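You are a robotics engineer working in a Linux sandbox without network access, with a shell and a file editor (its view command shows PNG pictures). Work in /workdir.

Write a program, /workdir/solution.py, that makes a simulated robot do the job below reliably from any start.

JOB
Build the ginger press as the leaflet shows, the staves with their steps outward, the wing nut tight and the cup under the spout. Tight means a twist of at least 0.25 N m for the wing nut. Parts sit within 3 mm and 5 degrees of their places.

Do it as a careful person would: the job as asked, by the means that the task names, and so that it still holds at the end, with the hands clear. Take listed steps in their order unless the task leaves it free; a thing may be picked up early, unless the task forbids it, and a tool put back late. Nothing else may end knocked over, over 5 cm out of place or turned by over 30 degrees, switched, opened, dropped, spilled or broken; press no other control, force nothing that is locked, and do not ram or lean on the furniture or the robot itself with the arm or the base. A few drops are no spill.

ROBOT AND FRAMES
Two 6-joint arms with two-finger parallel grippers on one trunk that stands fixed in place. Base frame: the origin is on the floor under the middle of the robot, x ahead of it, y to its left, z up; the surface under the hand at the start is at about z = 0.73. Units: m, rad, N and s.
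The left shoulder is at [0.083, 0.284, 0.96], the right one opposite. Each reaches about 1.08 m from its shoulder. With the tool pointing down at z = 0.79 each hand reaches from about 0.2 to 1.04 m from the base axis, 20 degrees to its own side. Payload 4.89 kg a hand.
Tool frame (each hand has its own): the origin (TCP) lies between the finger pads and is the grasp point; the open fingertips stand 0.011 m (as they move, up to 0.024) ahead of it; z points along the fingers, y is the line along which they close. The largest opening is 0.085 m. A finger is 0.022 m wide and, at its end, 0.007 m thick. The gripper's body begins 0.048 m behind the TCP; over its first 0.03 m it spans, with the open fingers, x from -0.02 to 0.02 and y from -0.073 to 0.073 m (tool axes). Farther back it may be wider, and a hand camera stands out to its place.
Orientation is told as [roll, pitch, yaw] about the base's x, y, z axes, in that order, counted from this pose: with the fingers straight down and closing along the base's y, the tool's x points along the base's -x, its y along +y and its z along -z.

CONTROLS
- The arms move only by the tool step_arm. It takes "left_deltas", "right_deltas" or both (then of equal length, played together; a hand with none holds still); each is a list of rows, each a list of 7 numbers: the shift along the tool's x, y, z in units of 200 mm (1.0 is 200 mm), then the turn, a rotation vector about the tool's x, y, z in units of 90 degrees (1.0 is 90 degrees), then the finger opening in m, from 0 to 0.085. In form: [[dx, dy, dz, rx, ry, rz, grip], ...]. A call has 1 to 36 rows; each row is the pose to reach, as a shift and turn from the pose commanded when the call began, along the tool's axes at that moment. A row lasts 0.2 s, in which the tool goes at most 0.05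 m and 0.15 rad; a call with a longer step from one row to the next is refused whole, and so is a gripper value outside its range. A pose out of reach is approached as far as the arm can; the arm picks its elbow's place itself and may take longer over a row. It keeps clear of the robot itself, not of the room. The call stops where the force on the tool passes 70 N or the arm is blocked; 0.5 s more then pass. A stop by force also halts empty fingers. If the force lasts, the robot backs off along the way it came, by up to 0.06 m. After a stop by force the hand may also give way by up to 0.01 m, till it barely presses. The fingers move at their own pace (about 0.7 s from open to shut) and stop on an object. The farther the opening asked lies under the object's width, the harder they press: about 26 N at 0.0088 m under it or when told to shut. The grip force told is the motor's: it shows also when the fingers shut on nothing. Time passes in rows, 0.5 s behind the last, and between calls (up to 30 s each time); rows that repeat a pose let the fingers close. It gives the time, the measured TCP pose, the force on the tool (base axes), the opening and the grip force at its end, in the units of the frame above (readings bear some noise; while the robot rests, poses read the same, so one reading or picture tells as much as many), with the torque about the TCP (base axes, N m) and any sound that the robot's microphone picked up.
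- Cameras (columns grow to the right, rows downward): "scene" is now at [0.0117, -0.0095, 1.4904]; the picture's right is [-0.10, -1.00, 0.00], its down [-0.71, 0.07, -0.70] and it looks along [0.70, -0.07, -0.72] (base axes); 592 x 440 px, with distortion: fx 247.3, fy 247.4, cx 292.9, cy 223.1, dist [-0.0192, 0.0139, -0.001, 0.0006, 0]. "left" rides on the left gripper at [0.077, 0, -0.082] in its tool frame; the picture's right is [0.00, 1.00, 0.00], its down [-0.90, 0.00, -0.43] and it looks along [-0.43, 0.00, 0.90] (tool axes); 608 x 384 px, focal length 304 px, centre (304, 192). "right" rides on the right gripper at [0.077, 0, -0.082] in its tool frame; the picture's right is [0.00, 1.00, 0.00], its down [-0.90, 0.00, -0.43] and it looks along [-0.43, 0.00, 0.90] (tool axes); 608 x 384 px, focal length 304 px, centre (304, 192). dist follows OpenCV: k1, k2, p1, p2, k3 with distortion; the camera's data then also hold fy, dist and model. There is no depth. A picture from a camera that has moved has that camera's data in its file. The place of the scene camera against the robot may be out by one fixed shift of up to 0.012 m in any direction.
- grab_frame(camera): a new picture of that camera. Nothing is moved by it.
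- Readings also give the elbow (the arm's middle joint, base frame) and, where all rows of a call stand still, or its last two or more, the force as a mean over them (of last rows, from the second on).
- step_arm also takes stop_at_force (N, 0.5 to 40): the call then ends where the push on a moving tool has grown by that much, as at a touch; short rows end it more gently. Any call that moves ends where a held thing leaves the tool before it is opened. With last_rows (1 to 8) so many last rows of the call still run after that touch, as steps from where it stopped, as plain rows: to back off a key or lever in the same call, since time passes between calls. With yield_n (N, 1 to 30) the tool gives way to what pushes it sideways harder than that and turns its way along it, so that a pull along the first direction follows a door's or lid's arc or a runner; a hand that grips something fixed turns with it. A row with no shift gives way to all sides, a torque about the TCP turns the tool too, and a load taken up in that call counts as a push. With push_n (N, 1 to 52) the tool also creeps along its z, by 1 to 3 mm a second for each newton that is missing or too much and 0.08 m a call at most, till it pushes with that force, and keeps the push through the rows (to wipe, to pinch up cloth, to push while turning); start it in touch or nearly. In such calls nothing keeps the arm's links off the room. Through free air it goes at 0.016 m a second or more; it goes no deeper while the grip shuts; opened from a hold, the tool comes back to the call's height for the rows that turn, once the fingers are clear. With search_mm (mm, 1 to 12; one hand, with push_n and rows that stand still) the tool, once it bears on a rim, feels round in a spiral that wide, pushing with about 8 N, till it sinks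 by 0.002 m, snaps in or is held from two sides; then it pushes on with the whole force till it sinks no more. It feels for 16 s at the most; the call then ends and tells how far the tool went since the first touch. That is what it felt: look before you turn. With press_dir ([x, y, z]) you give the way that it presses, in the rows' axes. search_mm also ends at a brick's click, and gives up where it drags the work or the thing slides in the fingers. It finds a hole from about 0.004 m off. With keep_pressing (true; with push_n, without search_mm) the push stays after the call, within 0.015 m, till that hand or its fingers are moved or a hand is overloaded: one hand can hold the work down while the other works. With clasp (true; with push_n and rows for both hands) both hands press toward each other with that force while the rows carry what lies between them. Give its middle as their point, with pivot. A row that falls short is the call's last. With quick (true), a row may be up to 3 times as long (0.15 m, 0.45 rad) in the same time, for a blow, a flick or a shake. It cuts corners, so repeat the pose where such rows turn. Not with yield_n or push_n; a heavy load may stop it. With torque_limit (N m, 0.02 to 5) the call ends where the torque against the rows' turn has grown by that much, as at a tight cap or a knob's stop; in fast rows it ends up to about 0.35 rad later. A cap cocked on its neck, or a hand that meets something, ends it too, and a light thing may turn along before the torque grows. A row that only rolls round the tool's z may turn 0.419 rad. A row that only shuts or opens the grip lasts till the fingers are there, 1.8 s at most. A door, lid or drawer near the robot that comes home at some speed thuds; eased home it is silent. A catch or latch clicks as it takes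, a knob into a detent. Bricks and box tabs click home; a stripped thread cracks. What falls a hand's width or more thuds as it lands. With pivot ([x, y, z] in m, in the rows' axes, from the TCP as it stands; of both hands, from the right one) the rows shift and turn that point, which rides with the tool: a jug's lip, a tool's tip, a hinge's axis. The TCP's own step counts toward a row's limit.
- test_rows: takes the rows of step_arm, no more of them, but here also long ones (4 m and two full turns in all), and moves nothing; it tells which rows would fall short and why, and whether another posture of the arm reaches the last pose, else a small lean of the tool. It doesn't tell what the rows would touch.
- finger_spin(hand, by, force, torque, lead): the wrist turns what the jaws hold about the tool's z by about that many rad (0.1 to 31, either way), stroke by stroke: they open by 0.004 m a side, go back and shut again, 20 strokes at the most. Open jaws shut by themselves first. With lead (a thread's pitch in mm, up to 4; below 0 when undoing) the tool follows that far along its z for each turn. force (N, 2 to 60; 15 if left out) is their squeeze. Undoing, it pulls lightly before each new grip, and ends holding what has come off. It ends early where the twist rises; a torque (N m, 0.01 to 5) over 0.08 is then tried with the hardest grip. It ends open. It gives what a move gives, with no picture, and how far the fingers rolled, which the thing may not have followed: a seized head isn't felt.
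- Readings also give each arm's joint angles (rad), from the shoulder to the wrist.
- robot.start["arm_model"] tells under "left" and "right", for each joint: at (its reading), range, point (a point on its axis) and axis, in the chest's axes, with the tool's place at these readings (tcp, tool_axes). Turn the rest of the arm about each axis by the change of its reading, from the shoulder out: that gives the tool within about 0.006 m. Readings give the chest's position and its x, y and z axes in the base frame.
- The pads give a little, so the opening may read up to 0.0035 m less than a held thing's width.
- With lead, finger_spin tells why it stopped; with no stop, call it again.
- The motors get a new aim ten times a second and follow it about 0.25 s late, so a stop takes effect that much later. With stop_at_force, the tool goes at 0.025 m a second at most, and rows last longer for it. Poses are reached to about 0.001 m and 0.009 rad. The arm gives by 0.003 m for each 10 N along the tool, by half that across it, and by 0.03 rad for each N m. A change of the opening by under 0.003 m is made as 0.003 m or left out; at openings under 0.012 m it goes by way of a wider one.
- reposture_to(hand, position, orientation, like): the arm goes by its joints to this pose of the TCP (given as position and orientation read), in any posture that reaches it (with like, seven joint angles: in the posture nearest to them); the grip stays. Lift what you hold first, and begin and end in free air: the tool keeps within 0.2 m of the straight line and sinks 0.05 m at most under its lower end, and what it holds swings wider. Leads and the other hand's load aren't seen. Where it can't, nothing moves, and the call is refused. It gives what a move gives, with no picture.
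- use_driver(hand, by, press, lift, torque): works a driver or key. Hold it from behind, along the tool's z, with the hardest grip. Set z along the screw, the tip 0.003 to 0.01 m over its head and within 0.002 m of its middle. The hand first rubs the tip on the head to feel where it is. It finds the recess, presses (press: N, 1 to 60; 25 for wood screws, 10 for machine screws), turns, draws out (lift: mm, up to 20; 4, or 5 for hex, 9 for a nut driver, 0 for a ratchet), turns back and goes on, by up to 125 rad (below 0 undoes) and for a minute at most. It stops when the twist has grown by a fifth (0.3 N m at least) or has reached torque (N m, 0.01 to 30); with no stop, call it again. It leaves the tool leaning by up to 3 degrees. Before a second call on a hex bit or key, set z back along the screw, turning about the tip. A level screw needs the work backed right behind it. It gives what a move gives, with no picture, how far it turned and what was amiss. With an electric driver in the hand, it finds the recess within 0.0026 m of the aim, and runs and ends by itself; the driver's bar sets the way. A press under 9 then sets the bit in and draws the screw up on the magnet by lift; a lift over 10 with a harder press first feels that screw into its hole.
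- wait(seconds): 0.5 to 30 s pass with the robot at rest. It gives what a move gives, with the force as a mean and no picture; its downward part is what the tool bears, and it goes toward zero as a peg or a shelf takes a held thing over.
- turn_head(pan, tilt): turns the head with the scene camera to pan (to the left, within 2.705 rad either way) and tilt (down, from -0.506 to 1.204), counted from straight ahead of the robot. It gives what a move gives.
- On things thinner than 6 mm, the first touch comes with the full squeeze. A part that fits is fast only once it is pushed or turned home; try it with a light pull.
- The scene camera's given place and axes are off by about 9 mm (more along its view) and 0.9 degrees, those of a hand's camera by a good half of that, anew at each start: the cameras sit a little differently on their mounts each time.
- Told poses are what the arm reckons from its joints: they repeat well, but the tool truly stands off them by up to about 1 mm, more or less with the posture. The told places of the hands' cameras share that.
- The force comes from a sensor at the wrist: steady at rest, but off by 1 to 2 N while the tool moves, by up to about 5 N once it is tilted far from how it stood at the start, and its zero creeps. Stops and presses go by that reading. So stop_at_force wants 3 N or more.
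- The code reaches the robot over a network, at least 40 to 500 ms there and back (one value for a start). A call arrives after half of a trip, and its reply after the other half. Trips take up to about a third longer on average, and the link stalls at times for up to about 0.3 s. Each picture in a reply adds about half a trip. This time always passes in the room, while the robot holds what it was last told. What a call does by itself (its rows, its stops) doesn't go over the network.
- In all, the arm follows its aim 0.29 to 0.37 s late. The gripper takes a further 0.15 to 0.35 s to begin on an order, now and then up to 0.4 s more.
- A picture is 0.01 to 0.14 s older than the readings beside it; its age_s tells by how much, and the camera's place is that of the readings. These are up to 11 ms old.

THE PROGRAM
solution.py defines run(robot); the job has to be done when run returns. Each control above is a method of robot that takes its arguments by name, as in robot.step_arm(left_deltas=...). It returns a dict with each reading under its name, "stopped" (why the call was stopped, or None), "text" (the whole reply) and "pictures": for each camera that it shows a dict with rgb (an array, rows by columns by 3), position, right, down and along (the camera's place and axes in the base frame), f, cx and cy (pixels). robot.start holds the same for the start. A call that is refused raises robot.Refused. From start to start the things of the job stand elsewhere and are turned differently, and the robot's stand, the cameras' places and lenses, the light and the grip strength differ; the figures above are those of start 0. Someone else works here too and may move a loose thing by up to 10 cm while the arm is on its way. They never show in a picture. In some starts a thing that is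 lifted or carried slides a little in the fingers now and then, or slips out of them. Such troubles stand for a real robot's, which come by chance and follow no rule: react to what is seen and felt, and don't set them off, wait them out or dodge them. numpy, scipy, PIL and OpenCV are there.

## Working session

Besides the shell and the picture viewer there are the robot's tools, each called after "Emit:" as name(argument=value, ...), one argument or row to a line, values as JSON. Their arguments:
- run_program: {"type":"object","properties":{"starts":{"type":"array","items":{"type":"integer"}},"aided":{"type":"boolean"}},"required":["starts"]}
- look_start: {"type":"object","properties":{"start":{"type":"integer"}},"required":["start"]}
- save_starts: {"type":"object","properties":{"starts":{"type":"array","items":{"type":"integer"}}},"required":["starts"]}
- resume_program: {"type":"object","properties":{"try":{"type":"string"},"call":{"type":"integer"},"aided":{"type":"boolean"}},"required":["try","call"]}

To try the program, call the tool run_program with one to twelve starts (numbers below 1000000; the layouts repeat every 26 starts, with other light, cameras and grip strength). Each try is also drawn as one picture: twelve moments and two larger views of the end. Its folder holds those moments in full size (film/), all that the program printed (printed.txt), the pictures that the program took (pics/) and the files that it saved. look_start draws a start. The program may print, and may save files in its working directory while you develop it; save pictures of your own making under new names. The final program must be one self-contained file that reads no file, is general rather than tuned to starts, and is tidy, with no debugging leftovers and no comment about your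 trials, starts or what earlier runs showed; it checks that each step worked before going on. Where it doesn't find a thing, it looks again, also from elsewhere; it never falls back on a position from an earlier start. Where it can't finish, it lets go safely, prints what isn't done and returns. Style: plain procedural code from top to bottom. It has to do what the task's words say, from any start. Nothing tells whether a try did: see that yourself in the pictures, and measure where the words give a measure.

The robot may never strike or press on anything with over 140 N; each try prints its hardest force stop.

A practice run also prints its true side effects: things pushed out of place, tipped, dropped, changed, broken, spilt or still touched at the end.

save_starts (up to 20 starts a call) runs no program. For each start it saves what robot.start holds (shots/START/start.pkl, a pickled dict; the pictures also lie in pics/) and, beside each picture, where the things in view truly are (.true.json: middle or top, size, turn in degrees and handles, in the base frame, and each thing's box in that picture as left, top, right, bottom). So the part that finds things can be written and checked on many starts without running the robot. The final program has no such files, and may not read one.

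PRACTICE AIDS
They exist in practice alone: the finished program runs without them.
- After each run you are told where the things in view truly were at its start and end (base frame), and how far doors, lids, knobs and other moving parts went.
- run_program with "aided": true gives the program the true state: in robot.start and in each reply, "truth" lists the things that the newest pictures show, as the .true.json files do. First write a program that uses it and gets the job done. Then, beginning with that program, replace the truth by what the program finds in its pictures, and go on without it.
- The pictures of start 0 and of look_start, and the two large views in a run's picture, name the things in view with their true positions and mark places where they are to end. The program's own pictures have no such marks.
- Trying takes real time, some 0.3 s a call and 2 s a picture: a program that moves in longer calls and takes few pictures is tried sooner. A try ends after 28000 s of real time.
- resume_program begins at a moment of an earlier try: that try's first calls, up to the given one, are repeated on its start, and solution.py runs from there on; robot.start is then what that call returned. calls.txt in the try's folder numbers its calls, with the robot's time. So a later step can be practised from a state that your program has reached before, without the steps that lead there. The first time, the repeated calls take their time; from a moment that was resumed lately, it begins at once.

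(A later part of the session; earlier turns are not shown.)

Emit:
resume_program(
  try="013_start10",
  call=452,
  aided=true,
)

```text
start 10: the program ran to its end; ended at 1305 s after 197 calls; force stops 0; side effects: none; picture: runs/015_start10/film.png
truly, at the start (base frame, m): stave middle [0.68, 0.344, 0.774], turned -4.0 degrees; stave middle [0.677, 0.302, 0.774], turned -4.0 degrees; stave middle [0.674, 0.26, 0.774], turned -4.0 degrees; stave middle [0.671, 0.218, 0.774], turned -4.0 degrees; stave middle [0.668, 0.176, 0.774], turned -4.0 degrees; stave middle [0.735, 0.34, 0.774], turned -4.0 degrees; stave middle [0.732, 0.298, 0.774], turned -4.0 degrees; stave middle [0.729, 0.256, 0.774], turned -4.0 degrees; stave middle [0.726, 0.214, 0.774], turned -4.0 degrees; stave middle [0.723, 0.172, 0.774], turned -4.0 degrees; wide hoop middle [0.687, 0.054, 0.737], turned 175.0 degrees; narrow hoop middle [0.926, 0.196, 0.737], turned -62.0 degrees; puck of grated ginger middle [1.025, -0.245, 0.74], turned 105.0 degrees; puck of grated ginger middle [0.64, -0.177, 0.74], turned -6.0 degrees; pressing plate middle [0.972, -0.136, 0.744], turned -24.0 degrees; pressing block middle [0.753, -0.24, 0.738], turned 116.0 degrees
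truly, at the end (base frame, m): stave middle [0.861, 0.018, 0.835], turned 36.0 degrees; stave middle [0.842, 0.031, 0.835], turned 72.0 degrees; stave middle [0.841, -0.041, 0.835], turned -72.0 degrees; stave middle [0.861, -0.027, 0.835], turned -36.0 degrees; stave middle [0.868, -0.005, 0.835], turned 0.0 degrees; stave middle [0.799, 0.017, 0.835], turned 144.0 degrees; stave middle [0.792, -0.005, 0.835], turned 180.0 degrees; stave middle [0.8, -0.027, 0.835], turned -144.0 degrees; stave middle [0.818, 0.031, 0.835], turned 109.0 degrees; stave middle [0.818, -0.041, 0.835], turned -108.0 degrees; wide hoop middle [0.83, -0.006, 0.817], turned 0.0 degrees; narrow hoop middle [0.83, -0.005, 0.862], turned 180.0 degrees; puck of grated ginger middle [0.828, -0.004, 0.82], turned 114.0 degrees; puck of grated ginger middle [0.83, -0.004, 0.84], turned -3.0 degrees; pressing plate middle [0.831, -0.004, 0.864], turned -41.0 degrees; pressing block middle [0.83, -0.005, 0.886], turned -90.0 degrees
Not finished: experiment
```

```bash
cd /workdir && cat runs/015_start10/out.txt | tail -150; cat runs/015_start10/printed.txt | tail; cat src/p8b_nut.py; cat dev/e_nut.py
```

```text
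l c=0.37 w=24.0 at [0, 0, 12] lean 15/15 up0 sp 200/84 roll -28/5 op 42.0 drop -1.0 rel 42.0
    v0 l call 455
  seen wing nut 0.72 [0.9, 0.3, 0.1] [0.0, 0.0, -2.1]
  grip 24.0 23.9 41.5 [-0.3, -0.1, 0.3] [0.4, 0.1, 0.3]
    v1 l call 465
    anchor left [-0.3, 0.0, -0.2] 16
    v2 r call 466
    anchor right [0.1, 0.0, 0.0] 34
  in hand 2 0.67 [-0.3, 0.3, 0.5] [-0.9, 0.7, -0.6] foot [0.4, 0.4, -0.5]
  entry [0.0, 0.0, 0.0] off [-0.1, -0.2, 0.3] False [-0.1, -1.9, 0.0]
  down 0.3 False [0.5, -3.7, 3.3]
    v3 l call 475
    anchor left [0.0, 0.1, 0.0] 1
    v4 r call 476
    anchor right [0.0, 0.0, 0.0] 7
  seated 2 0.74 [0.2, -0.3, 0.0] [0.7, -0.1, -0.3]
swing right 0.0 -71.6164 128.3836
    v5 r call 480
    anchor right [0.0, 0.0, 0.0] 0
  nut 0.72 z 107.0 dyaw -0.2
  stroke 1 75 -71 w 58.0 twist 0.031 0.049 0.077 [0.25, -4.87, 1.68] t 1001.3
    v6 r call 490
    anchor right [0.0, 0.0, 0.0] 0
  nut 0.77 z 106.0 dyaw -0.3
  stroke 1 108 -72 w 58.0 twist 0.051 0.061 0.063 [-2.03, -5.59, 0.35] t 1024.6
    v7 r call 502
    anchor right [0.0, 0.0, 0.0] 0
  nut 0.76 z 105.3 dyaw -0.1
  stroke 1 108 -72 w 58.0 twist 0.041 0.042 0.063 [-1.87, -5.13, 2.99] t 1048.0
    v8 r call 514
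    anchor right [0.0, 0.0, 0.0] 0
  nut 0.76 z 104.5 dyaw -0.3
  stroke 1 108 -71 w 58.0 twist 0.051 0.051 0.095 [-1.2, -5.08, 3.39] t 1072.1
    v9 r call 526
    anchor right [0.0, 0.0, 0.0] 0
  nut 0.76 z 103.7 dyaw -0.5
  stroke 1 108 -72 w 58.0 twist 0.051 0.052 0.05 [-1.6, -7.66, 3.44] t 1095.8
    v10 r call 538
    anchor right [0.0, 0.0, 0.0] 0
  nut 0.76 z 102.9 dyaw -0.3
  stroke 1 108 -71 w 58.0 twist 0.051 0.051 0.087 [0.59, -3.93, -0.27] t 1119.6
    v11 r call 550
    anchor right [0.0, 0.0, 0.0] 0
  nut 0.77 z 101.8 dyaw -0.1
  stroke 1 109 -72 w 58.0 twist 0.031 0.03 0.057 [0.39, -4.13, 0.51] t 1143.0
    v12 r call 562
    anchor right [0.0, 0.0, 0.0] 0
  nut 0.76 z 100.8 dyaw -0.1
  stroke 1 108 -72 w 58.0 twist 0.041 0.042 0.047 [-3.15, -7.4, 3.2] t 1166.2
    v13 r call 574
    anchor right [0.0, 0.0, 0.0] 0
  nut 0.75 z 99.9 dyaw -0.4
  stroke 1 108 -72 w 58.0 twist 0.031 0.041 0.067 [-0.18, -4.06, 0.23] t 1189.6
    v14 r call 586
    anchor right [0.0, 0.0, 0.0] 0
  nut 0.77 z 98.9 dyaw 0.1
  stroke 1 108 -71 w 58.0 twist 0.041 0.059 0.067 [-3.5, -7.67, 2.71] t 1213.4
    v15 r call 598
    anchor right [0.0, 0.0, 0.0] 0
  nut 0.74 z 98.4 dyaw -0.5
  stroke 1 108 -72 w 58.0 twist 0.032 0.042 0.068 [-3.91, -7.64, 2.9] t 1237.3
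    v16 r call 610
    anchor right [0.0, -0.1, 0.1] 1
  nut 0.72 z 97.6 dyaw -0.0
  stroke 1 108 -72 w 58.0 twist 0.031 -0.01 0.072 [-0.82, -7.14, 2.51] t 1261.2
    v17 r call 622
    anchor right [0.2, -0.1, 0.1] 4
  nut 0.73 z 96.8 dyaw 0.0
   # 629 step_arm STOP stopped in row 13 (right hand): the torque grew by the amount asked; the commanded pose is now the measured one 
  stroke 1 108 82 w 58.0 twist 0.041 0.05 -0.079 [-0.73, 0.48, 0.18] t 1281.7
    aim 79.6 80.4 0.16 [0.15, 3.37, 1.44]
    aim 77.6 78.5 0.221 [-0.32, 3.32, 1.63]
    aim 75.6 76.3 0.06 [0.28, 3.8, 1.51]
    aim 73.6 74.6 0.031 [0.05, 3.31, 1.24]
    aim 71.6 72.6 0.141 [-0.64, 3.12, 1.6]
    aim 69.6 70.6 0.112 [-0.16, 3.17, 0.19]
    aim 67.6 68.9 0.232 [0.0, 3.26, 0.17]
    aim 65.6 66.2 0.65 [4.68, 4.26, 1.79]
    v18 r call 649
    anchor right [-0.1, 0.4, 0.2] 2
  nut 0.8 z 96.4 dyaw 1.1
UNFINISHED experiment
Not finished: experiment


# ---------------------------------------------------------------- screwing the wing nut down

PITCH, TIGHT = 0.00175, 0.36
NUT_OPENING = 0.072
NUT_GRIPS = ((0.024, 0.013), (0.0574, 0.02))


def wrench(job, yaw, lean, height, quarter):
    """The tool on the nut at this height: across the hub for an even quarter, across the wing tips for an odd one."""
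    width, above_foot = NUT_GRIPS[quarter % 2]
    return job["press"] @ leaning((0, 0, height + above_foot), yaw, lean) @ frame((0, 0, 0.004 - fingertip(width)))


def choose_swing(job, nut):
    """The hand and the lean with which the tool can swing farthest round the spindle, and the ends of that swing."""
    things, options = room(job, nut), []
    for hand in HANDS:
        for lean in np.arange(0, 46, 7.5) * DEG:
            def is_free(yaw):
                tools = np.array([wrench(job, yaw, lean, height, 0) for height in (NUT_HOME, NUT_START + 0.012)])
                return (reachable(hand, tools, 0.012).all() and arm_is_clear(hand, tools[0], things)
                        and distance(hand_at(tools[0], NUT_OPENING), things, 0.005) >= 0.005)

            middle, ends = bearing(hand, job["press"][:3, 3]) - yaw_of(job["press"]), []
            for way in (-1, 1):
                steps = next((k for k in range(21) if not is_free(middle + way * k * 5 * DEG)), 21)
                ends.append(middle + way * (steps - 1) * 5 * DEG)
            quarters = min(2, int((ends[1] - ends[0]) / (95 * DEG)))
            if quarters > 0:
                options.append((lean - quarters, hand, lean, *ends))
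    if not options:
        raise Unfinished("no hand can swing round the wing nut")
    return min(options)[1:]


def twist_on_nut(job, hand):
    """The torque about the spindle with which the nut resists being turned clockwise."""
    force = force_on(job, hand)
    lever = job["tool"][hand][:3, 3] - job["press"][:3, 3]
    return job["reply"][hand + "_torque"][2] + np.cross(lever, force)[2]


def see_nut(job, hand, nut):
    """Fits the height and the turn of the nut on the spindle to a new picture."""
    views = views_of(job, nut, [hand], True)
    pose, sureness = judge(views, "wing nut", nut, standing(job, nut), (0.0004, 0.0004, 0.002, 0.01, 0.01, 0.3))
    local = inverse(job["press"]) @ pose
    say("  nut", round(sureness, 2), "z", round(local[2, 3] * 1000, 1), "dyaw", round(difference(pose, nut["pose"])[5] / DEG, 1))
    if sureness < 0.4:
        raise Setback("the wing nut isn't on the spindle")
    nut["pose"] = job["press"] @ flat(0, 0, local[2, 3], yaw_of(local))
    return local[2, 3], yaw_of(local)


def tighten(job, nut):
    """Turns the nut down stroke by stroke until it resists with more than the twist that counts as tight."""
    hand, lean, low, high = choose_swing(job, nut)
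    say("swing", hand, lean / DEG, low / DEG, high / DEG)
    go(job, OTHER[hand], parked(OTHER[hand]))
    job["grip"][hand] = NUT_OPENING
    go(job, hand, wrench(job, low, lean, NUT_START + 0.012, 0))
    yaw = low
    for _ in range(45):
        height, turn = see_nut(job, hand, nut)
        quarter = int((high - turn) // (np.pi / 2))
        start = turn + quarter * np.pi / 2
        play(job, hand, [wrench(job, each, lean, height, quarter) for each in np.linspace(yaw, start, int(abs(start - yaw) / 0.13) + 2)[1:]])
        zero = twist_on_nut(job, hand)
        width = set_grip(job, hand, NUT_GRIPS[quarter % 2][0] - 0.012)
        z0 = twist_on_nut(job, hand)
        pace = 0.12 if height > NUT_HOME + 0.002 else 0.04
        sunk = lambda each: height - 0.0005 - PITCH * (start - each) / (2 * np.pi)
        stopped = play(job, hand, [wrench(job, each, lean, sunk(each), quarter) for each in np.linspace(start, low, int((start - low) / pace) + 2)[1:]], torque_limit=0.15)
        yaw = low + wrap(yaw_of(inverse(job["press"]) @ job["tool"][hand] @ frame(turn=(0, np.pi, 0))) - low - np.pi * 0.75) + np.pi * 0.75
        say("  stroke", quarter % 2, round(start / DEG), round(yaw / DEG), "w", round(width * 1000, 1), "twist", round(zero, 3), round(z0, 3), round(twist_on_nut(job, hand), 3), job["reply"][hand + "_mean force"], "t", job["reply"]["clock"])
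        if stopped:
            aim = yaw
            for k in range(40):
                aim -= 2 * DEG
                if aim < low - 0.1: break
                play(job, hand, [wrench(job, aim, lean, sunk(aim), quarter)] * 2)
                yaw = low + wrap(yaw_of(inverse(job["press"]) @ job["tool"][hand] @ frame(turn=(0, np.pi, 0))) - low - np.pi * 0.75) + np.pi * 0.75
                tw = twist_on_nut(job, hand) - zero
                say("    aim", round(aim / DEG, 1), round(yaw / DEG, 1), round(tw, 3), job["reply"][hand + "_mean force"])
                if tw > 0.6: break
        set_grip(job, hand, NUT_OPENING)
        nut["pose"] = job["press"] @ flat(0, 0, sunk(yaw) + 0.0005, turn + yaw - start)
        if stopped and tw > 0.6:
            see_nut(job, hand, nut)
            return

def fit(job,place):
    item=[p for p in job['parts'] if p['name']=='wing nut'][0]; job['tag']='nut'
    step=plan(job,item,[place]); say(describe(step)); hand=step['hand']
    take(job,item,step); put(job,step); item['state']='fitted'; is_seated(job,item,hand)
    tighten(job,item)
    raise Unfinished('experiment')
```

```bash
cd /workdir && cat src/p1_geom.py src/p2a_arm.py
```

```text
"""Builds the ginger press: pucks, staves, hoops, plate, block, washer, wing nut, cup.

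Parts are found by fitting their solid models to the hand cameras' pictures. Poses are 4x4 matrices in the base frame.
"""
from functools import lru_cache

import cv2
import numpy as np
from scipy.spatial.transform import Rotation

UP = np.array([0.0, 0.0, 1.0])
DEG = np.pi / 180


# ---------------------------------------------------------------- poses

def frame(position=(0, 0, 0), turn=(0, 0, 0)):
    """A pose from a position and a rotation vector."""
    pose = np.eye(4)
    pose[:3, :3] = Rotation.from_rotvec(np.asarray(turn, float)).as_matrix()
    pose[:3, 3] = position
    return pose


def flat(x, y, z, yaw=0.0):
    return frame((x, y, z), (0, 0, yaw))


def inverse(pose):
    out = np.eye(4)
    out[:3, :3] = pose[:3, :3].T
    out[:3, 3] = -pose[:3, :3].T @ pose[:3, 3]
    return out


def carry(pose, points):
    return np.asarray(points, float) @ pose[:3, :3].T + pose[:3, 3]


def shifted(pose, shift):
    out = pose.copy()
    out[:3, 3] += shift
    return out


def nudged(pose, step):
    """The pose shifted by step[:3] and turned about its own origin by step[3:], in base axes."""
    out = shifted(pose, step[:3])
    out[:3, :3] = Rotation.from_rotvec(np.asarray(step[3:], float)).as_matrix() @ pose[:3, :3]
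    return out


def difference(goal, pose):
    """The step that nudges pose to goal."""
    turn = Rotation.from_matrix(goal[:3, :3] @ pose[:3, :3].T).as_rotvec()
    return np.r_[goal[:3, 3] - pose[:3, 3], turn]


def yaw_of(pose):
    return np.arctan2(pose[1, 0], pose[0, 0])


def tilt_of(pose):
    return np.arccos(np.clip(pose[2, 2], -1, 1))


def wrap(angle, period=2 * np.pi):
    return (angle + period / 2) % period - period / 2


def unit(vectors):
    return vectors / (np.linalg.norm(vectors, axis=-1, keepdims=True) + 1e-12)


def norm(vector):
    return float(np.linalg.norm(vector))


def dot(first, second):
    return (first * second).sum(-1)


# ---------------------------------------------------------------- solids

def circle(radius, x=0.0, y=0.0, sides=32):
    angles = np.arange(sides) * 2 * np.pi / sides
    radius = radius * (1 + (np.pi / sides) ** 2 / 3)
    return np.c_[x + radius * np.cos(angles), y + radius * np.sin(angles)]


def rectangle(x0, x1, y0, y1):
    return np.array([[x0, y0], [x1, y0], [x1, y1], [x0, y1]], float)


def prism(outline, z0, z1, hole=None, pose=np.eye(4), step=0.0015, sharp=True):
    """A convex outline drawn up from z0 to z1, with an optional convex hole.

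    It holds its bounding planes, and points along its edges: each row is a point, its tangent, the normals of the
    two faces that meet there and whether the edge is sharp.
    """
    planes, edges = [], []
    for inner, corners in enumerate([outline] if hole is None else [outline, hole]):
        corners = np.c_[np.asarray(corners, float), np.zeros(len(corners))]
        if np.cross(corners[1] - corners[0], corners[2] - corners[1])[2] < 0:
            corners = corners[::-1]
        sides = np.roll(corners, -1, 0) - corners
        normals = unit(np.cross(sides, UP))
        bounds = np.c_[normals, dot(normals, corners)]
        bounds = bounds if inner else np.vstack([bounds, [0, 0, 1, z1], [0, 0, -1, -z0]])
        turned = bounds[:, :3] @ pose[:3, :3].T
        planes.append(np.c_[turned, bounds[:, 3] + turned @ pose[:3, 3]])
        for k, (corner, side, normal) in enumerate(zip(corners, sides, normals)):
            count = max(1, round(norm(side) / step))
            for share in (np.arange(count) + 0.5) / count:
                for z, face in ((z0, -UP), (z1, UP)):
                    edges.append([*(corner + share * side + z * UP), *side / norm(side), *face,
                                  *(-normal if inner else normal), sharp or inner])
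            count = 0 if inner else max(1, round((z1 - z0) / step))
            for share in (np.arange(count) + 0.5) / max(count, 1):
                edges.append([*(corner + (z0 + share * (z1 - z0)) * UP), *UP, *normals[k - 1], *normal,
                              normal @ normals[k - 1] < 0.9])
    edges = np.array(edges, float)
    edges[:, :12] = (edges[:, :12].reshape(-1, 3) @ pose[:3, :3].T).reshape(-1, 12)
    edges[:, :3] += pose[:3, 3]
    return dict(planes=planes, edges=edges)


def box(x0, x1, y0, y1, z0, z1, **options):
    return prism(rectangle(x0, x1, y0, y1), z0, z1, **options)


def gap(solids, points):
    """A lower bound of each point's distance to the solids; below zero inside."""
    nearest = np.full(len(points), np.inf)
    for solid in solids:
        depth = [(points @ bounds[:, :3].T - bounds[:, 3]).max(1) for bounds in solid["planes"]]
        nearest = np.minimum(nearest, depth[0] if len(depth) == 1 else np.maximum(depth[0], -depth[1]))
    return nearest


def body(*solids):
    """Joins solids into a model: its outer edges, a thinned-out cloud of points and the box and ball round it."""
    edges = np.vstack([solid["edges"] for solid in solids])
    points = edges[np.unique(np.round(edges[:, :3] / 0.002), axis=0, return_index=True)[1], :3]
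    beside = 0.0001 * (edges[:, 6:9] - edges[:, 9:12])
    outer = np.minimum(gap(solids, edges[:, :3] + beside), gap(solids, edges[:, :3] - beside)) > 0
    low, high = edges[:, :3].min(0), edges[:, :3].max(0)
    return dict(solids=solids, edges=edges[outer], points=points, low=low, high=high,
                middle=(low + high) / 2, radius=np.linalg.norm(points - (low + high) / 2, axis=1).max())


def thing(model, pose):
    return dict(model=model, pose=pose)


def middle_of(item):
    return carry(item["pose"], item["model"]["middle"])


def first_hit(things, eye, rays, grow=0.0):
    """For each ray from eye, the multiple of it at which it enters one of the things; infinite where it enters none.

    What lies within 0.03 m of the eye is the camera's own bracket and doesn't count.
    """
    nearest = np.full(len(rays), np.inf)
    directions = unit(rays)
    least = 0.03 / (dot(rays, directions) + 1e-12)
    for item in things:
        offset, radius = middle_of(item) - eye, item["model"]["radius"] + 2 * abs(grow) + 0.001
        rows = np.flatnonzero(offset @ offset - np.maximum(directions @ offset, 0) ** 2 < radius ** 2)
        own_eye, own_rays = carry(inverse(item["pose"]), eye), rays[rows] @ item["pose"][:3, :3]
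        for solid in item["model"]["solids"] if len(rows) else ():
            spans = []
            for bounds, sign in zip(solid["planes"], (1, -1)):
                slope = own_rays @ bounds[:, :3].T
                slope[np.abs(slope) < 1e-12] = 1e-12
                reach = (bounds[:, 3] + sign * grow - bounds[:, :3] @ own_eye) / slope
                spans.append((np.where(slope < 0, reach, -np.inf).max(1), np.where(slope > 0, reach, np.inf).min(1)))
            enter, leave = spans[0]
            if len(spans) > 1:
                enter = np.where((spans[1][0] <= enter) & (enter <= spans[1][1]), spans[1][1], enter)
            nearest[rows] = np.minimum(nearest[rows], np.where((enter < leave) & (enter > least[rows]), enter, np.inf))
    return nearest


def distance(item, things, limit):
    """A lower bound of the distance between a thing and the nearest of other things, or limit if that is less."""
    middle = middle_of(item)
    for other in things:
        if norm(middle_of(other) - middle) > item["model"]["radius"] + other["model"]["radius"] + limit:
            continue
        for cloud, target in ((item, other), (other, item)):
            points = carry(inverse(target["pose"]) @ cloud["pose"], cloud["model"]["points"])
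            margin = max(limit, 0)
            points = points[np.all((points > target["model"]["low"] - margin) & (points < target["model"]["high"] + margin), 1)]
            if len(points):
                limit = min(limit, gap(target["model"]["solids"], points).min())
    return limit


# ---------------------------------------------------------------- the robot

HANDS = {"left": 1, "right": -1}
OTHER = {"left": "right", "right": "left"}
POINTING_DOWN = np.diag([-1.0, 1.0, -1.0])
FULL_OPENING = 0.085
UPPER_ARM, FOREARM, WRIST_LINK, WRIST_OFFSET, HAND_LENGTH = 0.425, 0.392, 0.1, 0.134, 0.242
ROLL_LIMIT = 2.95
CAMERA_AT = np.array([0.077, 0.0, -0.082])
CAMERA_TILT = 25.55 * DEG
CAMERA_ALONG = np.array([-np.sin(CAMERA_TILT), 0.0, np.cos(CAMERA_TILT)])


def shoulder(hand):
    return np.array([0.06, 0.42 * HANDS[hand], 0.96])


def bearing(hand, point):
    return np.arctan2(point[1] - shoulder(hand)[1], point[0] - shoulder(hand)[0])


def posture(hand, poses):
    """The arm at one or many tool poses: its spare reach, the wrist's roll and the places and axes of its links."""
    axis = poses[..., :3, 2]
    wrist = poses[..., :3, 3] - HAND_LENGTH * axis - shoulder(hand)
    offset = np.minimum(1, WRIST_OFFSET / np.hypot(wrist[..., 0], wrist[..., 1]))
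    heading = np.arctan2(wrist[..., 1], wrist[..., 0]) + HANDS[hand] * np.arcsin(offset)
    ahead = np.stack([np.cos(heading), np.sin(heading), 0 * heading], -1)
    link = unit(dot(axis, ahead)[..., None] * UP - axis[..., 2:] * ahead)
    side = np.cross(link, axis)
    knuckle = wrist - WRIST_LINK * link
    forearm_end = dot(knuckle, ahead)[..., None] * ahead + knuckle[..., 2:] * UP
    return dict(spare=UPPER_ARM + FOREARM - np.linalg.norm(forearm_end, axis=-1), ahead=ahead, link=link, side=side,
                wrist=wrist, knuckle=knuckle, forearm_end=forearm_end,
                roll=np.arctan2(-dot(poses[..., :3, 0], side), -dot(poses[..., :3, 0], link)))


def reachable(hand, poses, spare=0.004):
    arm = posture(hand, poses)
    return (arm["spare"] > spare) & (arm["spare"] < 0.55) & (np.abs(arm["roll"]) < ROLL_LIMIT)


def arm_balls(hand, pose):
    """Centres and radii of balls that cover the wrist and the forearm."""
    arm = posture(hand, pose)
    end = arm["forearm_end"]
    along = min(UPPER_ARM, (UPPER_ARM ** 2 - FOREARM ** 2 + norm(end) ** 2) / (2 * norm(end)))
    rise = unit(end) @ arm["ahead"] * UP - unit(end)[2] * arm["ahead"]
    elbow = along * unit(end) + np.sqrt(UPPER_ARM ** 2 - along ** 2) * rise
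    links = [(arm["wrist"] + 0.09 * pose[:3, 2], arm["wrist"] - 0.025 * pose[:3, 2], 5, 0.046),
             (arm["wrist"], arm["knuckle"] - 0.025 * arm["link"], 5, 0.046),
             (arm["knuckle"], end + 0.025 * unit(end - arm["knuckle"]), 6, 0.048), (end, elbow, 12, 0.052)]
    centres = np.vstack([np.linspace(first, last, count) for first, last, count, _ in links]) + shoulder(hand)
    return centres, np.concatenate([np.full(count, radius) for _, _, count, radius in links])


def fingertip(width):
    """How far the fingertips stand ahead of the TCP at this opening."""
    return np.sqrt(0.0571 ** 2 - (width / 2 - 0.0055) ** 2) - 0.0325


@lru_cache(maxsize=None)
def gripper(millimetres):
    """The gripper with its camera at this opening, as a body in the tool's frame."""
    inner, tip = millimetres / 2000, fingertip(millimetres / 1000)
    finger = [(0.011, rectangle(inner, inner + 0.007, tip - 0.037, tip)),
              (0.011, [(inner + 0.002, tip - 0.006), (inner + 0.0115, tip - 0.006), (inner + 0.028, tip - 0.042),
                       (inner + 0.002, tip - 0.042)]),
              (0.0135, [(inner + 0.004, tip - 0.035), (inner + 0.024, tip - 0.035), (inner + 0.033, tip - 0.043),
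                        (inner + 0.033, tip - 0.053), (inner + 0.004, tip - 0.053)]),
              (0.0135, [(inner + 0.02, tip - 0.046), (inner + 0.033, tip - 0.046),
                        (0.064 + 0.2 * inner, -0.058 - 0.5 * inner), (0.064 + 0.2 * inner, -0.092), (0.03, -0.092)]),
              (0.0195, [(inner + 0.001, tip - 0.037), (inner + 0.014, tip - 0.037), (inner + 0.014, tip - 0.05),
                        (0.02, -0.088), (0.006, -0.088)])]
    across = np.eye(4)[:, [1, 2, 0, 3]]
    fingers = [prism(np.multiply(outline, (side, 1)), -half, half, pose=across, step=0.003)
               for half, outline in finger for side in (1, -1)]
    return body(*fingers, box(-0.02, 0.02, -0.022, 0.022, -0.1, -0.048, step=0.01),
                prism(circle(0.04, sides=12), -0.16, -0.08, step=0.01),
                box(0.062, 0.1, -0.023, 0.023, -0.12, -0.084, step=0.01),
                box(-0.057, 0.07, -0.02, 0.02, -0.135, -0.084, step=0.01))


def hand_at(pose, opening):
    return thing(gripper(round(opening * 1000)), pose)


def leaning(position, yaw, lean=0.0):
    """A tool pose turned by yaw, its fingers pointing lean away from straight down and from the camera's side."""
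    pose = flat(*position, yaw) @ frame(turn=(0, -lean, 0))
    pose[:3, :3] = pose[:3, :3] @ POINTING_DOWN
    return pose


def looking(target, heading, slant, roll, distance):
    """The tool pose whose camera looks at target along heading, slant away from straight down."""
    pose = leaning(target, heading, slant - CAMERA_TILT) @ frame(turn=roll * CAMERA_ALONG)
    return pose @ frame(-CAMERA_AT - distance * CAMERA_ALONG)


def between(hand, start, goal, stride, swing):
    """Poses from start to goal on a straight line, with the wrist rolling the way that its joint allows."""
    rolls = [posture(hand, pose)["roll"] for pose in (start, goal)]
    step = difference(goal, start)
    if abs(rolls[1] - rolls[0]) < 1.0:
        count = int(max(norm(step[:3]) / stride, norm(step[3:]) / swing)) + 1
        return [nudged(start, step * k / count) for k in range(1, count + 1)]
    count = int(max(norm(step[:3]) / stride, (abs(rolls[1] - rolls[0]) + 2 * norm(step[:3])
                                              + 2 * norm(goal[:3, 2] - start[:3, 2])) / swing)) + 1
    poses = []
    for share in np.arange(1, count + 1) / count:
        pose = shifted(start, step[:3] * share)
        pose[:3, 2] = unit(start[:3, 2] * (1 - share) + goal[:3, 2] * share)
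        arm, roll = posture(hand, pose), rolls[0] + (rolls[1] - rolls[0]) * share
        pose[:3, 0] = -np.cos(roll) * arm["link"] - np.sin(roll) * arm["side"]
        pose[:3, 1] = np.cross(pose[:3, 2], pose[:3, 0])
        poses.append(pose)
    return poses
```

```bash
cd /workdir && cat src/p2b_parts.py src/p3_fit.py src/p4_move.py
```

```text
# ---------------------------------------------------------------- the press and its parts

# The press's frame lies at the middle of the slotted disc's top, with the spout along its -y.
TABLE_BELOW_DISC = 0.080
SLOT_CIRCLE, SLOT_DEPTH, DISC_RADIUS = 0.038, 0.014, 0.0505
SPINDLE_TOP, NUT_START, NUT_HOME = 0.1095, 0.1063, 0.0955
CUP_REST = np.array([0.0, -0.0995, -0.074])
SPINDLE = body(prism(circle(0.0057, sides=16), 0, SPINDLE_TOP))
PRESS = body(box(-0.07, 0.07, -0.135, 0.075, -0.08, -0.074, step=0.006),
             prism(circle(0.034, sides=12), -0.074, -0.02, step=0.006),
             prism(circle(0.066), -0.02, -0.003, step=0.006), prism(circle(DISC_RADIUS), -0.003, 0, step=0.006),
             box(-0.012, 0.012, -0.087, -0.06, -0.018, -0.006, step=0.003),
             prism(circle(0.029, 0, CUP_REST[1], 16), -0.074, -0.0705, circle(0.0255, 0, CUP_REST[1], 16), step=0.006))
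RACK = body(box(-0.052, 0.052, -0.108, 0.108, 0, 0.0195, step=0.003))
RACK_HOLES = [flat(x, 0.042 * row, 0.005) for x in (-0.0275, 0.0275) for row in range(-2, 3)]
RACK_COLOUR = (46, 22, 0.25)
LEAFLET = body(box(0, 0.003, -0.212, 0.212, 0, 0.298, pose=frame(turn=(0, 26 * DEG, 0)), step=0.006))
TABLE = body(box(-1, 1, -1.2, 1.2, -0.05, 0, step=3))


def ring(outer, inner, z0, z1, sharp=True):
    return prism(circle(outer), z0, z1, circle(inner, sides=16), step=0.002, sharp=sharp)


def stave(**options):
    return [box(-0.0055, 0.0055, -0.00825, 0.00825, 0, 0.058, **options),
            box(-0.0055, 0.0011, -0.00825, 0.00825, 0.058, 0.078, **options)]


def wing(side):
    outline = np.array([(0.010, 0.003), (0.0287, 0.012), (0.0285, 0.029), (0.019, 0.030), (0.010, 0.019)])
    return prism(outline * (side, 1), -0.0035, 0.0035, pose=frame(turn=(np.pi / 2, 0, 0)))


def rests(model, *turns):
    """Ways to lie on a level top: the model turned by these (roll, pitch) angles in degrees, round its middle."""
    poses = []
    for turn in turns:
        pose = frame(turn=Rotation.from_euler("xy", turn, degrees=True).as_rotvec()) @ frame(-model["middle"])
        poses.append(shifted(pose, -UP * carry(pose, model["edges"][:, :3])[:, 2].min()))
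    return poses


def kind(solids, colour, turns, grips, *ways):
    """A kind of part.

    colour: hue, its tolerance and the least saturation. turns: in how many turns about its axis it is the same
    (ROUND for any). grips: point, closing direction, width and cost of each place to hold it. ways: other ways to lie.
    """
    model = body(*solids)
    return dict(model=model, colour=colour, turns=turns, grips=grips, rests=rests(model, (0, 0), *ways))


def across(width, heights, x=0.0, axis=(0, 1, 0), cost=0.0):
    """Grips at several heights, the best first."""
    return [((x, 0, z), axis, width, cost + 0.35 * rank) for rank, z in enumerate(heights)]


def hoop(outer, inner, ear):
    solids = [prism(circle(outer, sides=48), 0, 0.014, circle(inner, sides=48), step=0.003),
              box(outer - 0.002, ear, -0.0045, 0.0045, 0, 0.014), box(-ear, 0.002 - outer, -0.0045, 0.0045, 0, 0.014)]
    grips = across(0.009, (0.006, 0.009), ear - 0.004) + across(0.009, (0.006, 0.009), ear - 0.007)
    for angle in np.arange(45, 136, 22.5) * DEG:
        outward = np.array([np.cos(angle), np.sin(angle), 0])
        grips.append((outward * (outer + inner - 0.0015) / 2 + 0.008 * UP, outward, 0.0062, 0.6))
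    return kind(solids, None, 2, grips)


ROUND = 24
KINDS = {
    "puck": kind([ring(0.0262, 0.008, 0, 0.0198, False), ring(0.028, 0.009, 0.0022, 0.0176, False)], (75, 11, 0.2), ROUND,
                 across(0.0575, (0.008, 0.011, 0.014)), (90, 0)),
    "stave": kind(stave(), (54, 15, 0.35), 1, across(0.0165, (0.066, 0.069, 0.072, 0.075), -0.0022)
                  + across(0.0066, (0.066, 0.069, 0.072, 0.075), -0.0022, (1, 0, 0)), (90, 0), (-90, 0), (0, 90), (0, -90)),
    "wide hoop": hoop(0.0503, 0.0457, 0.067),
    "narrow hoop": hoop(0.0456, 0.0409, 0.062),
    "plate": kind([ring(0.0304, 0.0064, 0, 0.011), ring(0.017, 0.0064, 0.011, 0.0275)], (56, 12, 0.25), ROUND,
                  across(0.034, (0.019, 0.022, 0.0245)) + across(0.0608, (0.0055, 0.008), cost=0.5), (180, 0), (129, 0)),
    "block": kind([box(-0.025, 0.025, -0.014, 0.014, 0, 0.016, hole=circle(0.0065, sides=16))], (38, 14, 0.22), 2,
                  across(0.028, (0.007, 0.01, 0.012)) + across(0.05, (0.007, 0.01, 0.012), 0, (1, 0, 0), 0.3), (90, 0), (0, 90)),
    "washer": kind([ring(0.014, 0.0066, 0, 0.011)], (67, 14, 0.3), ROUND, across(0.028, (0.0055, 0.007, 0.0085)), (90, 0)),
    "wing nut": kind([ring(0.012, 0.006, 0, 0.02), wing(1), wing(-1)], (2, 14, 0.45), 2,
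                     across(0.024, (0.012, 0.015)) + across(0.0574, (0.019, 0.023), 0, (1, 0, 0), 0.2)
                     + [((0, 0, 0.011), (0, 0, 1), 0.022, 1.5)], (90, 0), (180, 0)),
    "cup": kind([ring(0.024, 0.0215, 0.003, 0.044), prism(circle(0.024), 0, 0.003)], (-29, 16, 0.2), ROUND,
                across(0.048, (0.026, 0.033)), (90, 0)),
}


def part(name, pose):
    """A part's record. Its state is loose, held, lost or fitted."""
    return dict(name=name, model=KINDS[name]["model"], pose=pose, state="loose")


# ---------------------------------------------------------------- fitting models to pictures

def camera_of(picture):
    camera = frame(picture["position"])
    camera[:3, :3] = Rotation.from_matrix(np.c_[picture["right"], picture["down"], picture["along"]]).as_matrix()
    return camera


def project(view, points):
    local = carry(inverse(view["camera"]), points)
    return local[:, :2] / np.maximum(local[:, 2:], 1e-3) * view["f"] + view["centre"]


def rays_through(view, pixels):
    pixels = np.atleast_2d(pixels)
    return np.c_[(pixels - view["centre"]) / view["f"], np.ones(len(pixels))] @ view["camera"][:3, :3].T


def on_level(view, pixels, z):
    """Where the pixels' rays meet the height z."""
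    eye, rays = view["camera"][:3, 3], rays_through(view, pixels)
    return eye + rays * ((z - eye[2]) / np.minimum(rays[:, 2], -1e-3))[:, None]


def sample(image, pixels):
    grid = np.asarray(pixels, np.float32).reshape(len(pixels), -1, 2)
    values = cv2.remap(image, grid[..., 0], grid[..., 1], cv2.INTER_LINEAR, borderMode=cv2.BORDER_REPLICATE)
    return values.reshape(np.shape(pixels)[:-1] + image.shape[2:])


def in_sight(view, points, blockers):
    """Which of the points lie in the picture with nothing in front of them."""
    eye, pixels = view["camera"][:3, 3], project(view, points)
    height, width = view["rgb"].shape[:2]
    inside = np.all((pixels > 5) & (pixels < [width - 6, height - 6]), axis=1)
    inside &= (points - eye) @ view["camera"][:3, 2] > 0.03
    return inside & (first_hit(view["hands"], eye, points - eye, 0.001) > 0.98) & (
        first_hit(blockers, eye, points - eye, 0.0005) > 0.985)


def picture_normals(view, points, tangents):
    along = unit(project(view, points + 1e-4 * tangents) - project(view, points))
    return np.c_[-along[:, 1], along[:, 0]]


def find_edges(image, pixels, normals, reach, falling=False):
    """The offset along each normal of the best edge within reach pixels, and a weight from 0 to 1 for its contrast."""
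    offsets = np.arange(-round(2 * reach) - 3, round(2 * reach) + 4) / 2
    lines = pixels[:, None] + offsets[None, :, None] * normals[:, None]
    across = np.c_[-normals[:, 1], normals[:, 0]][:, None]
    profile = sum(sample(image, lines + k * across) for k in (-1, 0, 1)).reshape(len(pixels), len(offsets), -1) / 3
    change, offsets = (profile[:, 2:] - profile[:, :-2]) / (profile.mean(1, keepdims=True) + 0.08), offsets[1:-1]
    slope = np.maximum(-change[..., 0], 0) if falling else np.sqrt((change ** 2).mean(2))
    best = 1 + np.argmax(slope[:, 1:-1] * np.exp(-0.5 * (offsets[1:-1] / reach) ** 2), axis=1)
    before, peak, after = (slope[np.arange(len(pixels)), best + k] for k in (-1, 0, 1))
    true_peak = (peak >= before) & (peak >= after)
    fine = 0.25 * (before - after) / np.minimum(before - 2 * peak + after, -1e-6)
    return offsets[best] + fine * true_peak, np.clip(peak / 0.1 - 0.5, 0, 1) * true_peak


def solve(misfit, weights, spread, start, scale):
    """Robust least squares: the parameters that make misfit small, with a prior of the given spread round zero."""
    x = np.array(start, float)
    errors = misfit(x)
    slopes = np.array([(misfit(x + 1e-6 * axis) - errors) / 1e-6 for axis in np.eye(len(x))]).T
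    prior = np.diag((2 * scale / np.asarray(spread, float)) ** 2)
    for _ in range(6):
        errors = misfit(x)
        weighted = slopes.T * (weights / (1 + (errors / scale) ** 2))
        x = x - np.linalg.solve(weighted @ slopes + prior, weighted @ errors + prior @ x)
    return x


def colour_mask(view, colour):
    """How much each pixel has this colour, from 0 to 1, with the greys of the picture taken as neutral."""
    if "hue" not in view:
        rgb = cv2.GaussianBlur(view["rgb"], (0, 0), 0.8)
        dull = (np.ptp(rgb, axis=2) < 0.3 * rgb.max(2)) & (rgb.max(2) > 0.5 * np.percentile(rgb, 80))
        rgb = rgb / np.median(rgb[dull] if dull.any() else rgb.reshape(-1, 3), 0)
        warm, yellow = rgb[..., 0] - rgb[..., 1], rgb[..., 1] - rgb[..., 2]
        view.update(hue=np.arctan2(yellow, warm) / DEG, saturation=np.hypot(warm, yellow) / (rgb.mean(2) + 0.25))
    hue, tolerance, least = colour
    return np.float32(np.clip((tolerance - np.abs(wrap(view["hue"] - hue, 360))) / 6 + 0.5, 0, 1)
                      * np.clip(2 * view["saturation"] / least - 1.2, 0, 1))


def visible_edges(view, item, blockers):
    """The thing's edge points in plain sight: their rows, pixels, normals in the picture and which lie on its outline.

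    On the outline the normal points away from the thing.
    """
    edges, pose, eye = item["model"]["edges"], item["pose"], view["camera"][:3, 3]
    towards = unit(carry(inverse(pose), eye) - edges[:, :3])
    first, second = dot(edges[:, 6:9], towards), dot(edges[:, 9:12], towards)
    rows = np.flatnonzero((first * second < 0) | ((np.minimum(first, second) > 0.12) & (edges[:, 12] > 0)))
    points = carry(pose, edges[rows, :3])
    seen = (first_hit([item], eye, points - eye, -0.0002) > 0.999) & in_sight(view, points, blockers)
    rows, points = rows[seen], points[seen]
    pixels, normals = project(view, points), picture_normals(view, points, edges[rows, 3:6] @ pose[:3, :3].T)
    behind, ahead = (np.isfinite(first_hit([item], eye, rays_through(view, pixels + way * normals))) for way in (-1.5, 1.5))
    normals[ahead & ~behind] *= -1
    return rows, pixels, normals, ahead != behind


def match_edges(view, item, reach, blockers, mask=None):
    """Pairs the thing's edge points with edges in the picture: the points, their targets, normals and weights.

    With a mask of the thing's colour only its outline is paired, with the mask's border.
    """
    rows, pixels, normals, outline = visible_edges(view, item, blockers)
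    if mask is not None:
        rows, pixels, normals, outline = rows[outline], pixels[outline], normals[outline], outline[outline]
    if not len(rows):
        return np.zeros((0, 3)), pixels, normals, np.zeros(0)
    offsets, weights = find_edges(view["light"] if mask is None else mask, pixels, normals, reach, mask is not None)
    return item["model"]["edges"][rows, :3], pixels + offsets[:, None] * normals, normals, weights * np.where(outline, 1, 0.6)


def fit_pose(views, item, blockers, spread, colour=None, axes=None, reaches=(7, 4, 2.5, 1.5)):
    """Fits the thing's pose to the pictures. Gives the thing at that pose and the share of its edges that were found.

    spread tells how far it may plausibly be shifted and turned, in the given axes (by default upright, at its middle).
    """
    axes = frame(middle_of(item)) if axes is None else axes
    inside = inverse(axes) @ item["pose"]
    masks = [colour and colour_mask(view, colour) for view in views]
    nearness = [max(1.0, 0.22 / norm(middle_of(item) - view["camera"][:3, 3])) for view in views]

    def posed(x):
        return dict(item, pose=axes @ frame(x[:3], x[3:]) @ inside)

    def misfit(x):
        pose = posed(x)["pose"]
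        return np.concatenate([dot(project(view, carry(pose, points)) - targets, normals) / near
                               for view, near, (points, targets, normals, _) in zip(views, nearness, matches)])

    x, share = np.zeros(6), 0.0
    for reach in reaches:
        matches = [match_edges(view, posed(x), reach * near, blockers, mask if reach > 3 else None)
                   for view, near, mask in zip(views, nearness, masks)]
        weights = np.concatenate([match[3] for match in matches])
        if len(weights) < 12:
            return item, 0.0
        x = solve(misfit, weights, spread, x, max(0.4, reach / 4))
        share = np.mean(np.minimum(weights / 0.6, 1) * (np.abs(misfit(x)) < 0.7))
    return posed(x), float(share)


def window(view, item, blockers, mask):
    """Rays round the thing's place, the mask's values there, and how far each ray gets before something else hides it."""
    eye, middle = view["camera"][:3, 3], middle_of(item)
    size = 1.3 * item["model"]["radius"] * view["f"] / max((middle - eye) @ view["camera"][:3, 2], 0.04)
    pixels = project(view, middle[None]) + size * np.mgrid[-1:1:36j, -1:1:36j].reshape(2, -1).T
    rays = rays_through(view, pixels)
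    hidden = np.minimum(first_hit(view["hands"], eye, rays, 0.002), first_hit(blockers, eye, rays, 0.002))
    hidden[np.any((pixels < 0) | (pixels > np.array(mask.shape[::-1]) - 1), axis=1)] = 0
    return rays, sample(mask, pixels), hidden


def overlap(view, item, rays, values, hidden):
    """How well the thing's outline and the coloured patch agree, from 0 to 1, and the share of the thing in sight."""
    depth = first_hit([item], view["camera"][:3, 3], rays)
    seen = depth < hidden + 0.003
    stray = values[np.isinf(depth) & np.isinf(hidden)].sum()
    return values[seen].sum() / (seen.sum() + stray + 1), seen.sum() / (np.isfinite(depth).sum() + 1)


def evidence(views, item, blockers, colour):
    """The overlap over several pictures, each counted by how much of the thing it shows."""
    scores = np.array([overlap(view, item, *window(view, item, blockers, colour_mask(view, colour))) for view in views])
    return float(scores[:, 0] @ scores[:, 1] ** 2 / ((scores[:, 1] ** 2).sum() + 0.05))


# ---------------------------------------------------------------- moving

class Setback(Exception):
    """A step went wrong in a way that a fresh look and another try may put right."""


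class Unfinished(Exception):
    """The job can't be finished."""


def note(job, reply):
    """Takes the readings of a reply over."""
    job["reply"] = reply
    for hand in HANDS:
        pose = frame(reply[hand + "_position"] + job["offset"][hand])
        pose[:3, :3] = Rotation.from_euler("xyz", reply[hand + "_orientation"]).as_matrix() @ POINTING_DOWN
        job["tool"][hand] = pose
        job["width"][hand] = reply[hand + "_grip_width"]
        lag = difference(pose, job["aim"].get(hand, pose))
        if hand not in job["aim"] or norm(lag[:3]) > 0.0025 or norm(lag[3:]) > 0.02:
            job["aim"][hand] = pose
    return reply


def play(job, hand, poses, **options):
    """Sends the poses as rows, in as few calls as it may. Returns why the arm stopped early, if it did."""
    poses = list(poses)
    while poses:
        start, rows = inverse(job["aim"][hand]), []
        for pose in poses[:36]:
            step = difference(start @ pose, np.eye(4))
            if rows and norm(step[3:]) > 2.7:
                break
            rows.append([*(step[:3] / 0.2), *(step[3:] / (np.pi / 2)), job["grip"][hand]])
        job["aim"][hand] = poses[len(rows) - 1]
        poses = poses[len(rows):]
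        reply = note(job, job["robot"].step_arm(**{hand + "_deltas": rows}, **options))
        if reply["stopped"]:
            job["aim"][hand] = job["tool"][hand]
            return reply["stopped"]
    return None


def move(job, hand, goal, stride=0.02, swing=0.08, **options):
    """A straight move, at most stride metres and swing radians a row."""
    return play(job, hand, between(hand, job["aim"][hand], goal, stride, swing), **options)


def set_grip(job, hand, opening):
    job["grip"][hand] = float(np.clip(opening, 0, FULL_OPENING))
    play(job, hand, [job["aim"][hand]] * 2)
    for _ in range(3):
        before = job["width"][hand]
        note(job, job["robot"].wait(seconds=0.5))
        if abs(job["width"][hand] - before) < 0.0004:
            break
    return job["width"][hand]


def force_on(job, hand):
    return np.array(note(job, job["robot"].wait(seconds=0.5))[hand + "_mean force"])


def room(job, *without):
    """All known things that stand or lie somewhere, but for the given ones."""
    things = list(job["fixtures"].values()) + [part for part in job["parts"] if part["state"] in ("loose", "fitted")]
    return [item for item in things if not any(item is other for other in without)]


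def arm_is_clear(hand, pose, things, margin=0.006):
    centres, radii = arm_balls(hand, pose)
    for item in things:
        near = np.linalg.norm(centres - middle_of(item), axis=1) < radii + margin + item["model"]["radius"]
        if near.any():
            local = carry(inverse(item["pose"]), centres[near])
            if (gap(item["model"]["solids"], local) < radii[near] + margin).any():
                return False
    return True


def arms_are_apart(hand, pose, opening, other_pose, other_opening):
    own, other = hand_at(pose, opening), hand_at(other_pose, other_opening)
    (centres, radii), (other_centres, other_radii) = arm_balls(hand, pose), arm_balls(OTHER[hand], other_pose)
    if (np.linalg.norm(centres[:, None] - other_centres, axis=2) < radii[:, None] + other_radii + 0.04).any():
        return False
    return (distance(own, [other], 0.03) >= 0.03 and arm_is_clear(hand, pose, [other], 0.03)
            and arm_is_clear(OTHER[hand], other_pose, [own], 0.03))


def headroom(job, hand, pose, things, limit):
    """How far the hand and its load stay from the things at this pose, up to limit."""
    opening = max(job["grip"][hand], job["width"][hand])
    limit = distance(hand_at(pose, opening), things, limit)
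    load = job["load"][hand]
    return limit if load is None else distance(thing(load["model"], pose @ load["in hand"]), things, limit)


def raised(hand, pose, z):
    """The pose lifted to the height z, and drawn toward the shoulder as far as the reach demands."""
    pose = shifted(pose, UP * max(0, z - pose[2, 3]))
    for _ in range(20):
        if posture(hand, pose)["spare"] < 0.012:
            pose = shifted(pose, -0.01 * posture(hand, pose)["ahead"])
    return pose


def waypoint_choices(hand, start, goal):
    """Lists of waypoints between two poses, the shortest first."""
    top = max(start[2, 3], goal[2, 3])
    yield []
    for z in (top, top + 0.04, top + 0.09, top + 0.16):
        yield from ([raised(hand, start, z)], [raised(hand, goal, z)], [raised(hand, start, z), raised(hand, goal, z)])
    drawn_back = [pose @ frame((0, 0, -0.05)) for pose in (start, goal)]
    for z in (0, top + 0.06, top + 0.14):
        middle = [raised(hand, pose, z) for pose in drawn_back]
        yield from ([middle[0]], [middle[1]], [drawn_back[0], *middle, drawn_back[1]])
    for z in (top + 0.05, top + 0.15):
        for yaw in (0, 90 * DEG, -90 * DEG):
            near = leaning((0.66, 0.27 * HANDS[hand], z), yaw)
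            yield from ([near], [raised(hand, start, z), near, raised(hand, goal, z)])


def find_route(job, hand, goal):
    """The rows of a free way to goal, with as wide a berth as can be had; None if there is none."""
    start, other, things = job["aim"][hand], OTHER[hand], room(job)
    ends = [(pose[:3, 3], headroom(job, hand, pose, things, 0.03)) for pose in (start, goal)]

    def apart(pose):
        return arms_are_apart(hand, pose, job["width"][hand], job["tool"][other], job["width"][other])

    def free(pose, berth):
        need = min([berth] + [min(0.7 * spare, spare - 0.001) + 6 * berth * norm(pose[:3, 3] - at) for at, spare in ends])
        return headroom(job, hand, pose, things, need) >= need and arm_is_clear(hand, pose, things, 0.0) and apart(pose)

    for berth in (0.022, 0.007) if apart(goal) else ():
        for waypoints in waypoint_choices(hand, start, goal):
            stops = [start] + waypoints + [goal]
            legs = [(first, last) for first, last in zip(stops, stops[1:]) if norm(difference(first, last)) > 1e-6]
            poses = [pose for leg in legs for pose in between(hand, *leg, 0.012, 0.06)] + [goal]
            if reachable(hand, np.array(poses), 0.001).all() and all(free(pose, berth) for pose in poses[2::6] + poses):
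                return [pose for leg in legs for pose in between(hand, *leg, 0.035, 0.13)]
    return None


def parked(hand):
    return leaning((0.56, 0.5 * HANDS[hand], 1.02), 0.0)


def go(job, hand, goal, may_clear=True):
    """Takes the hand to goal through free air, after getting the other hand out of the way if need be."""
    rows = find_route(job, hand, goal)
    if rows is None and may_clear:
        go(job, OTHER[hand], parked(OTHER[hand]), may_clear=False)
        rows = find_route(job, hand, goal)
    if rows is None:
        raise Setback("no free way for the %s hand" % hand)
    stopped = play(job, hand, rows)
    if stopped:
        raise Setback(stopped)
```

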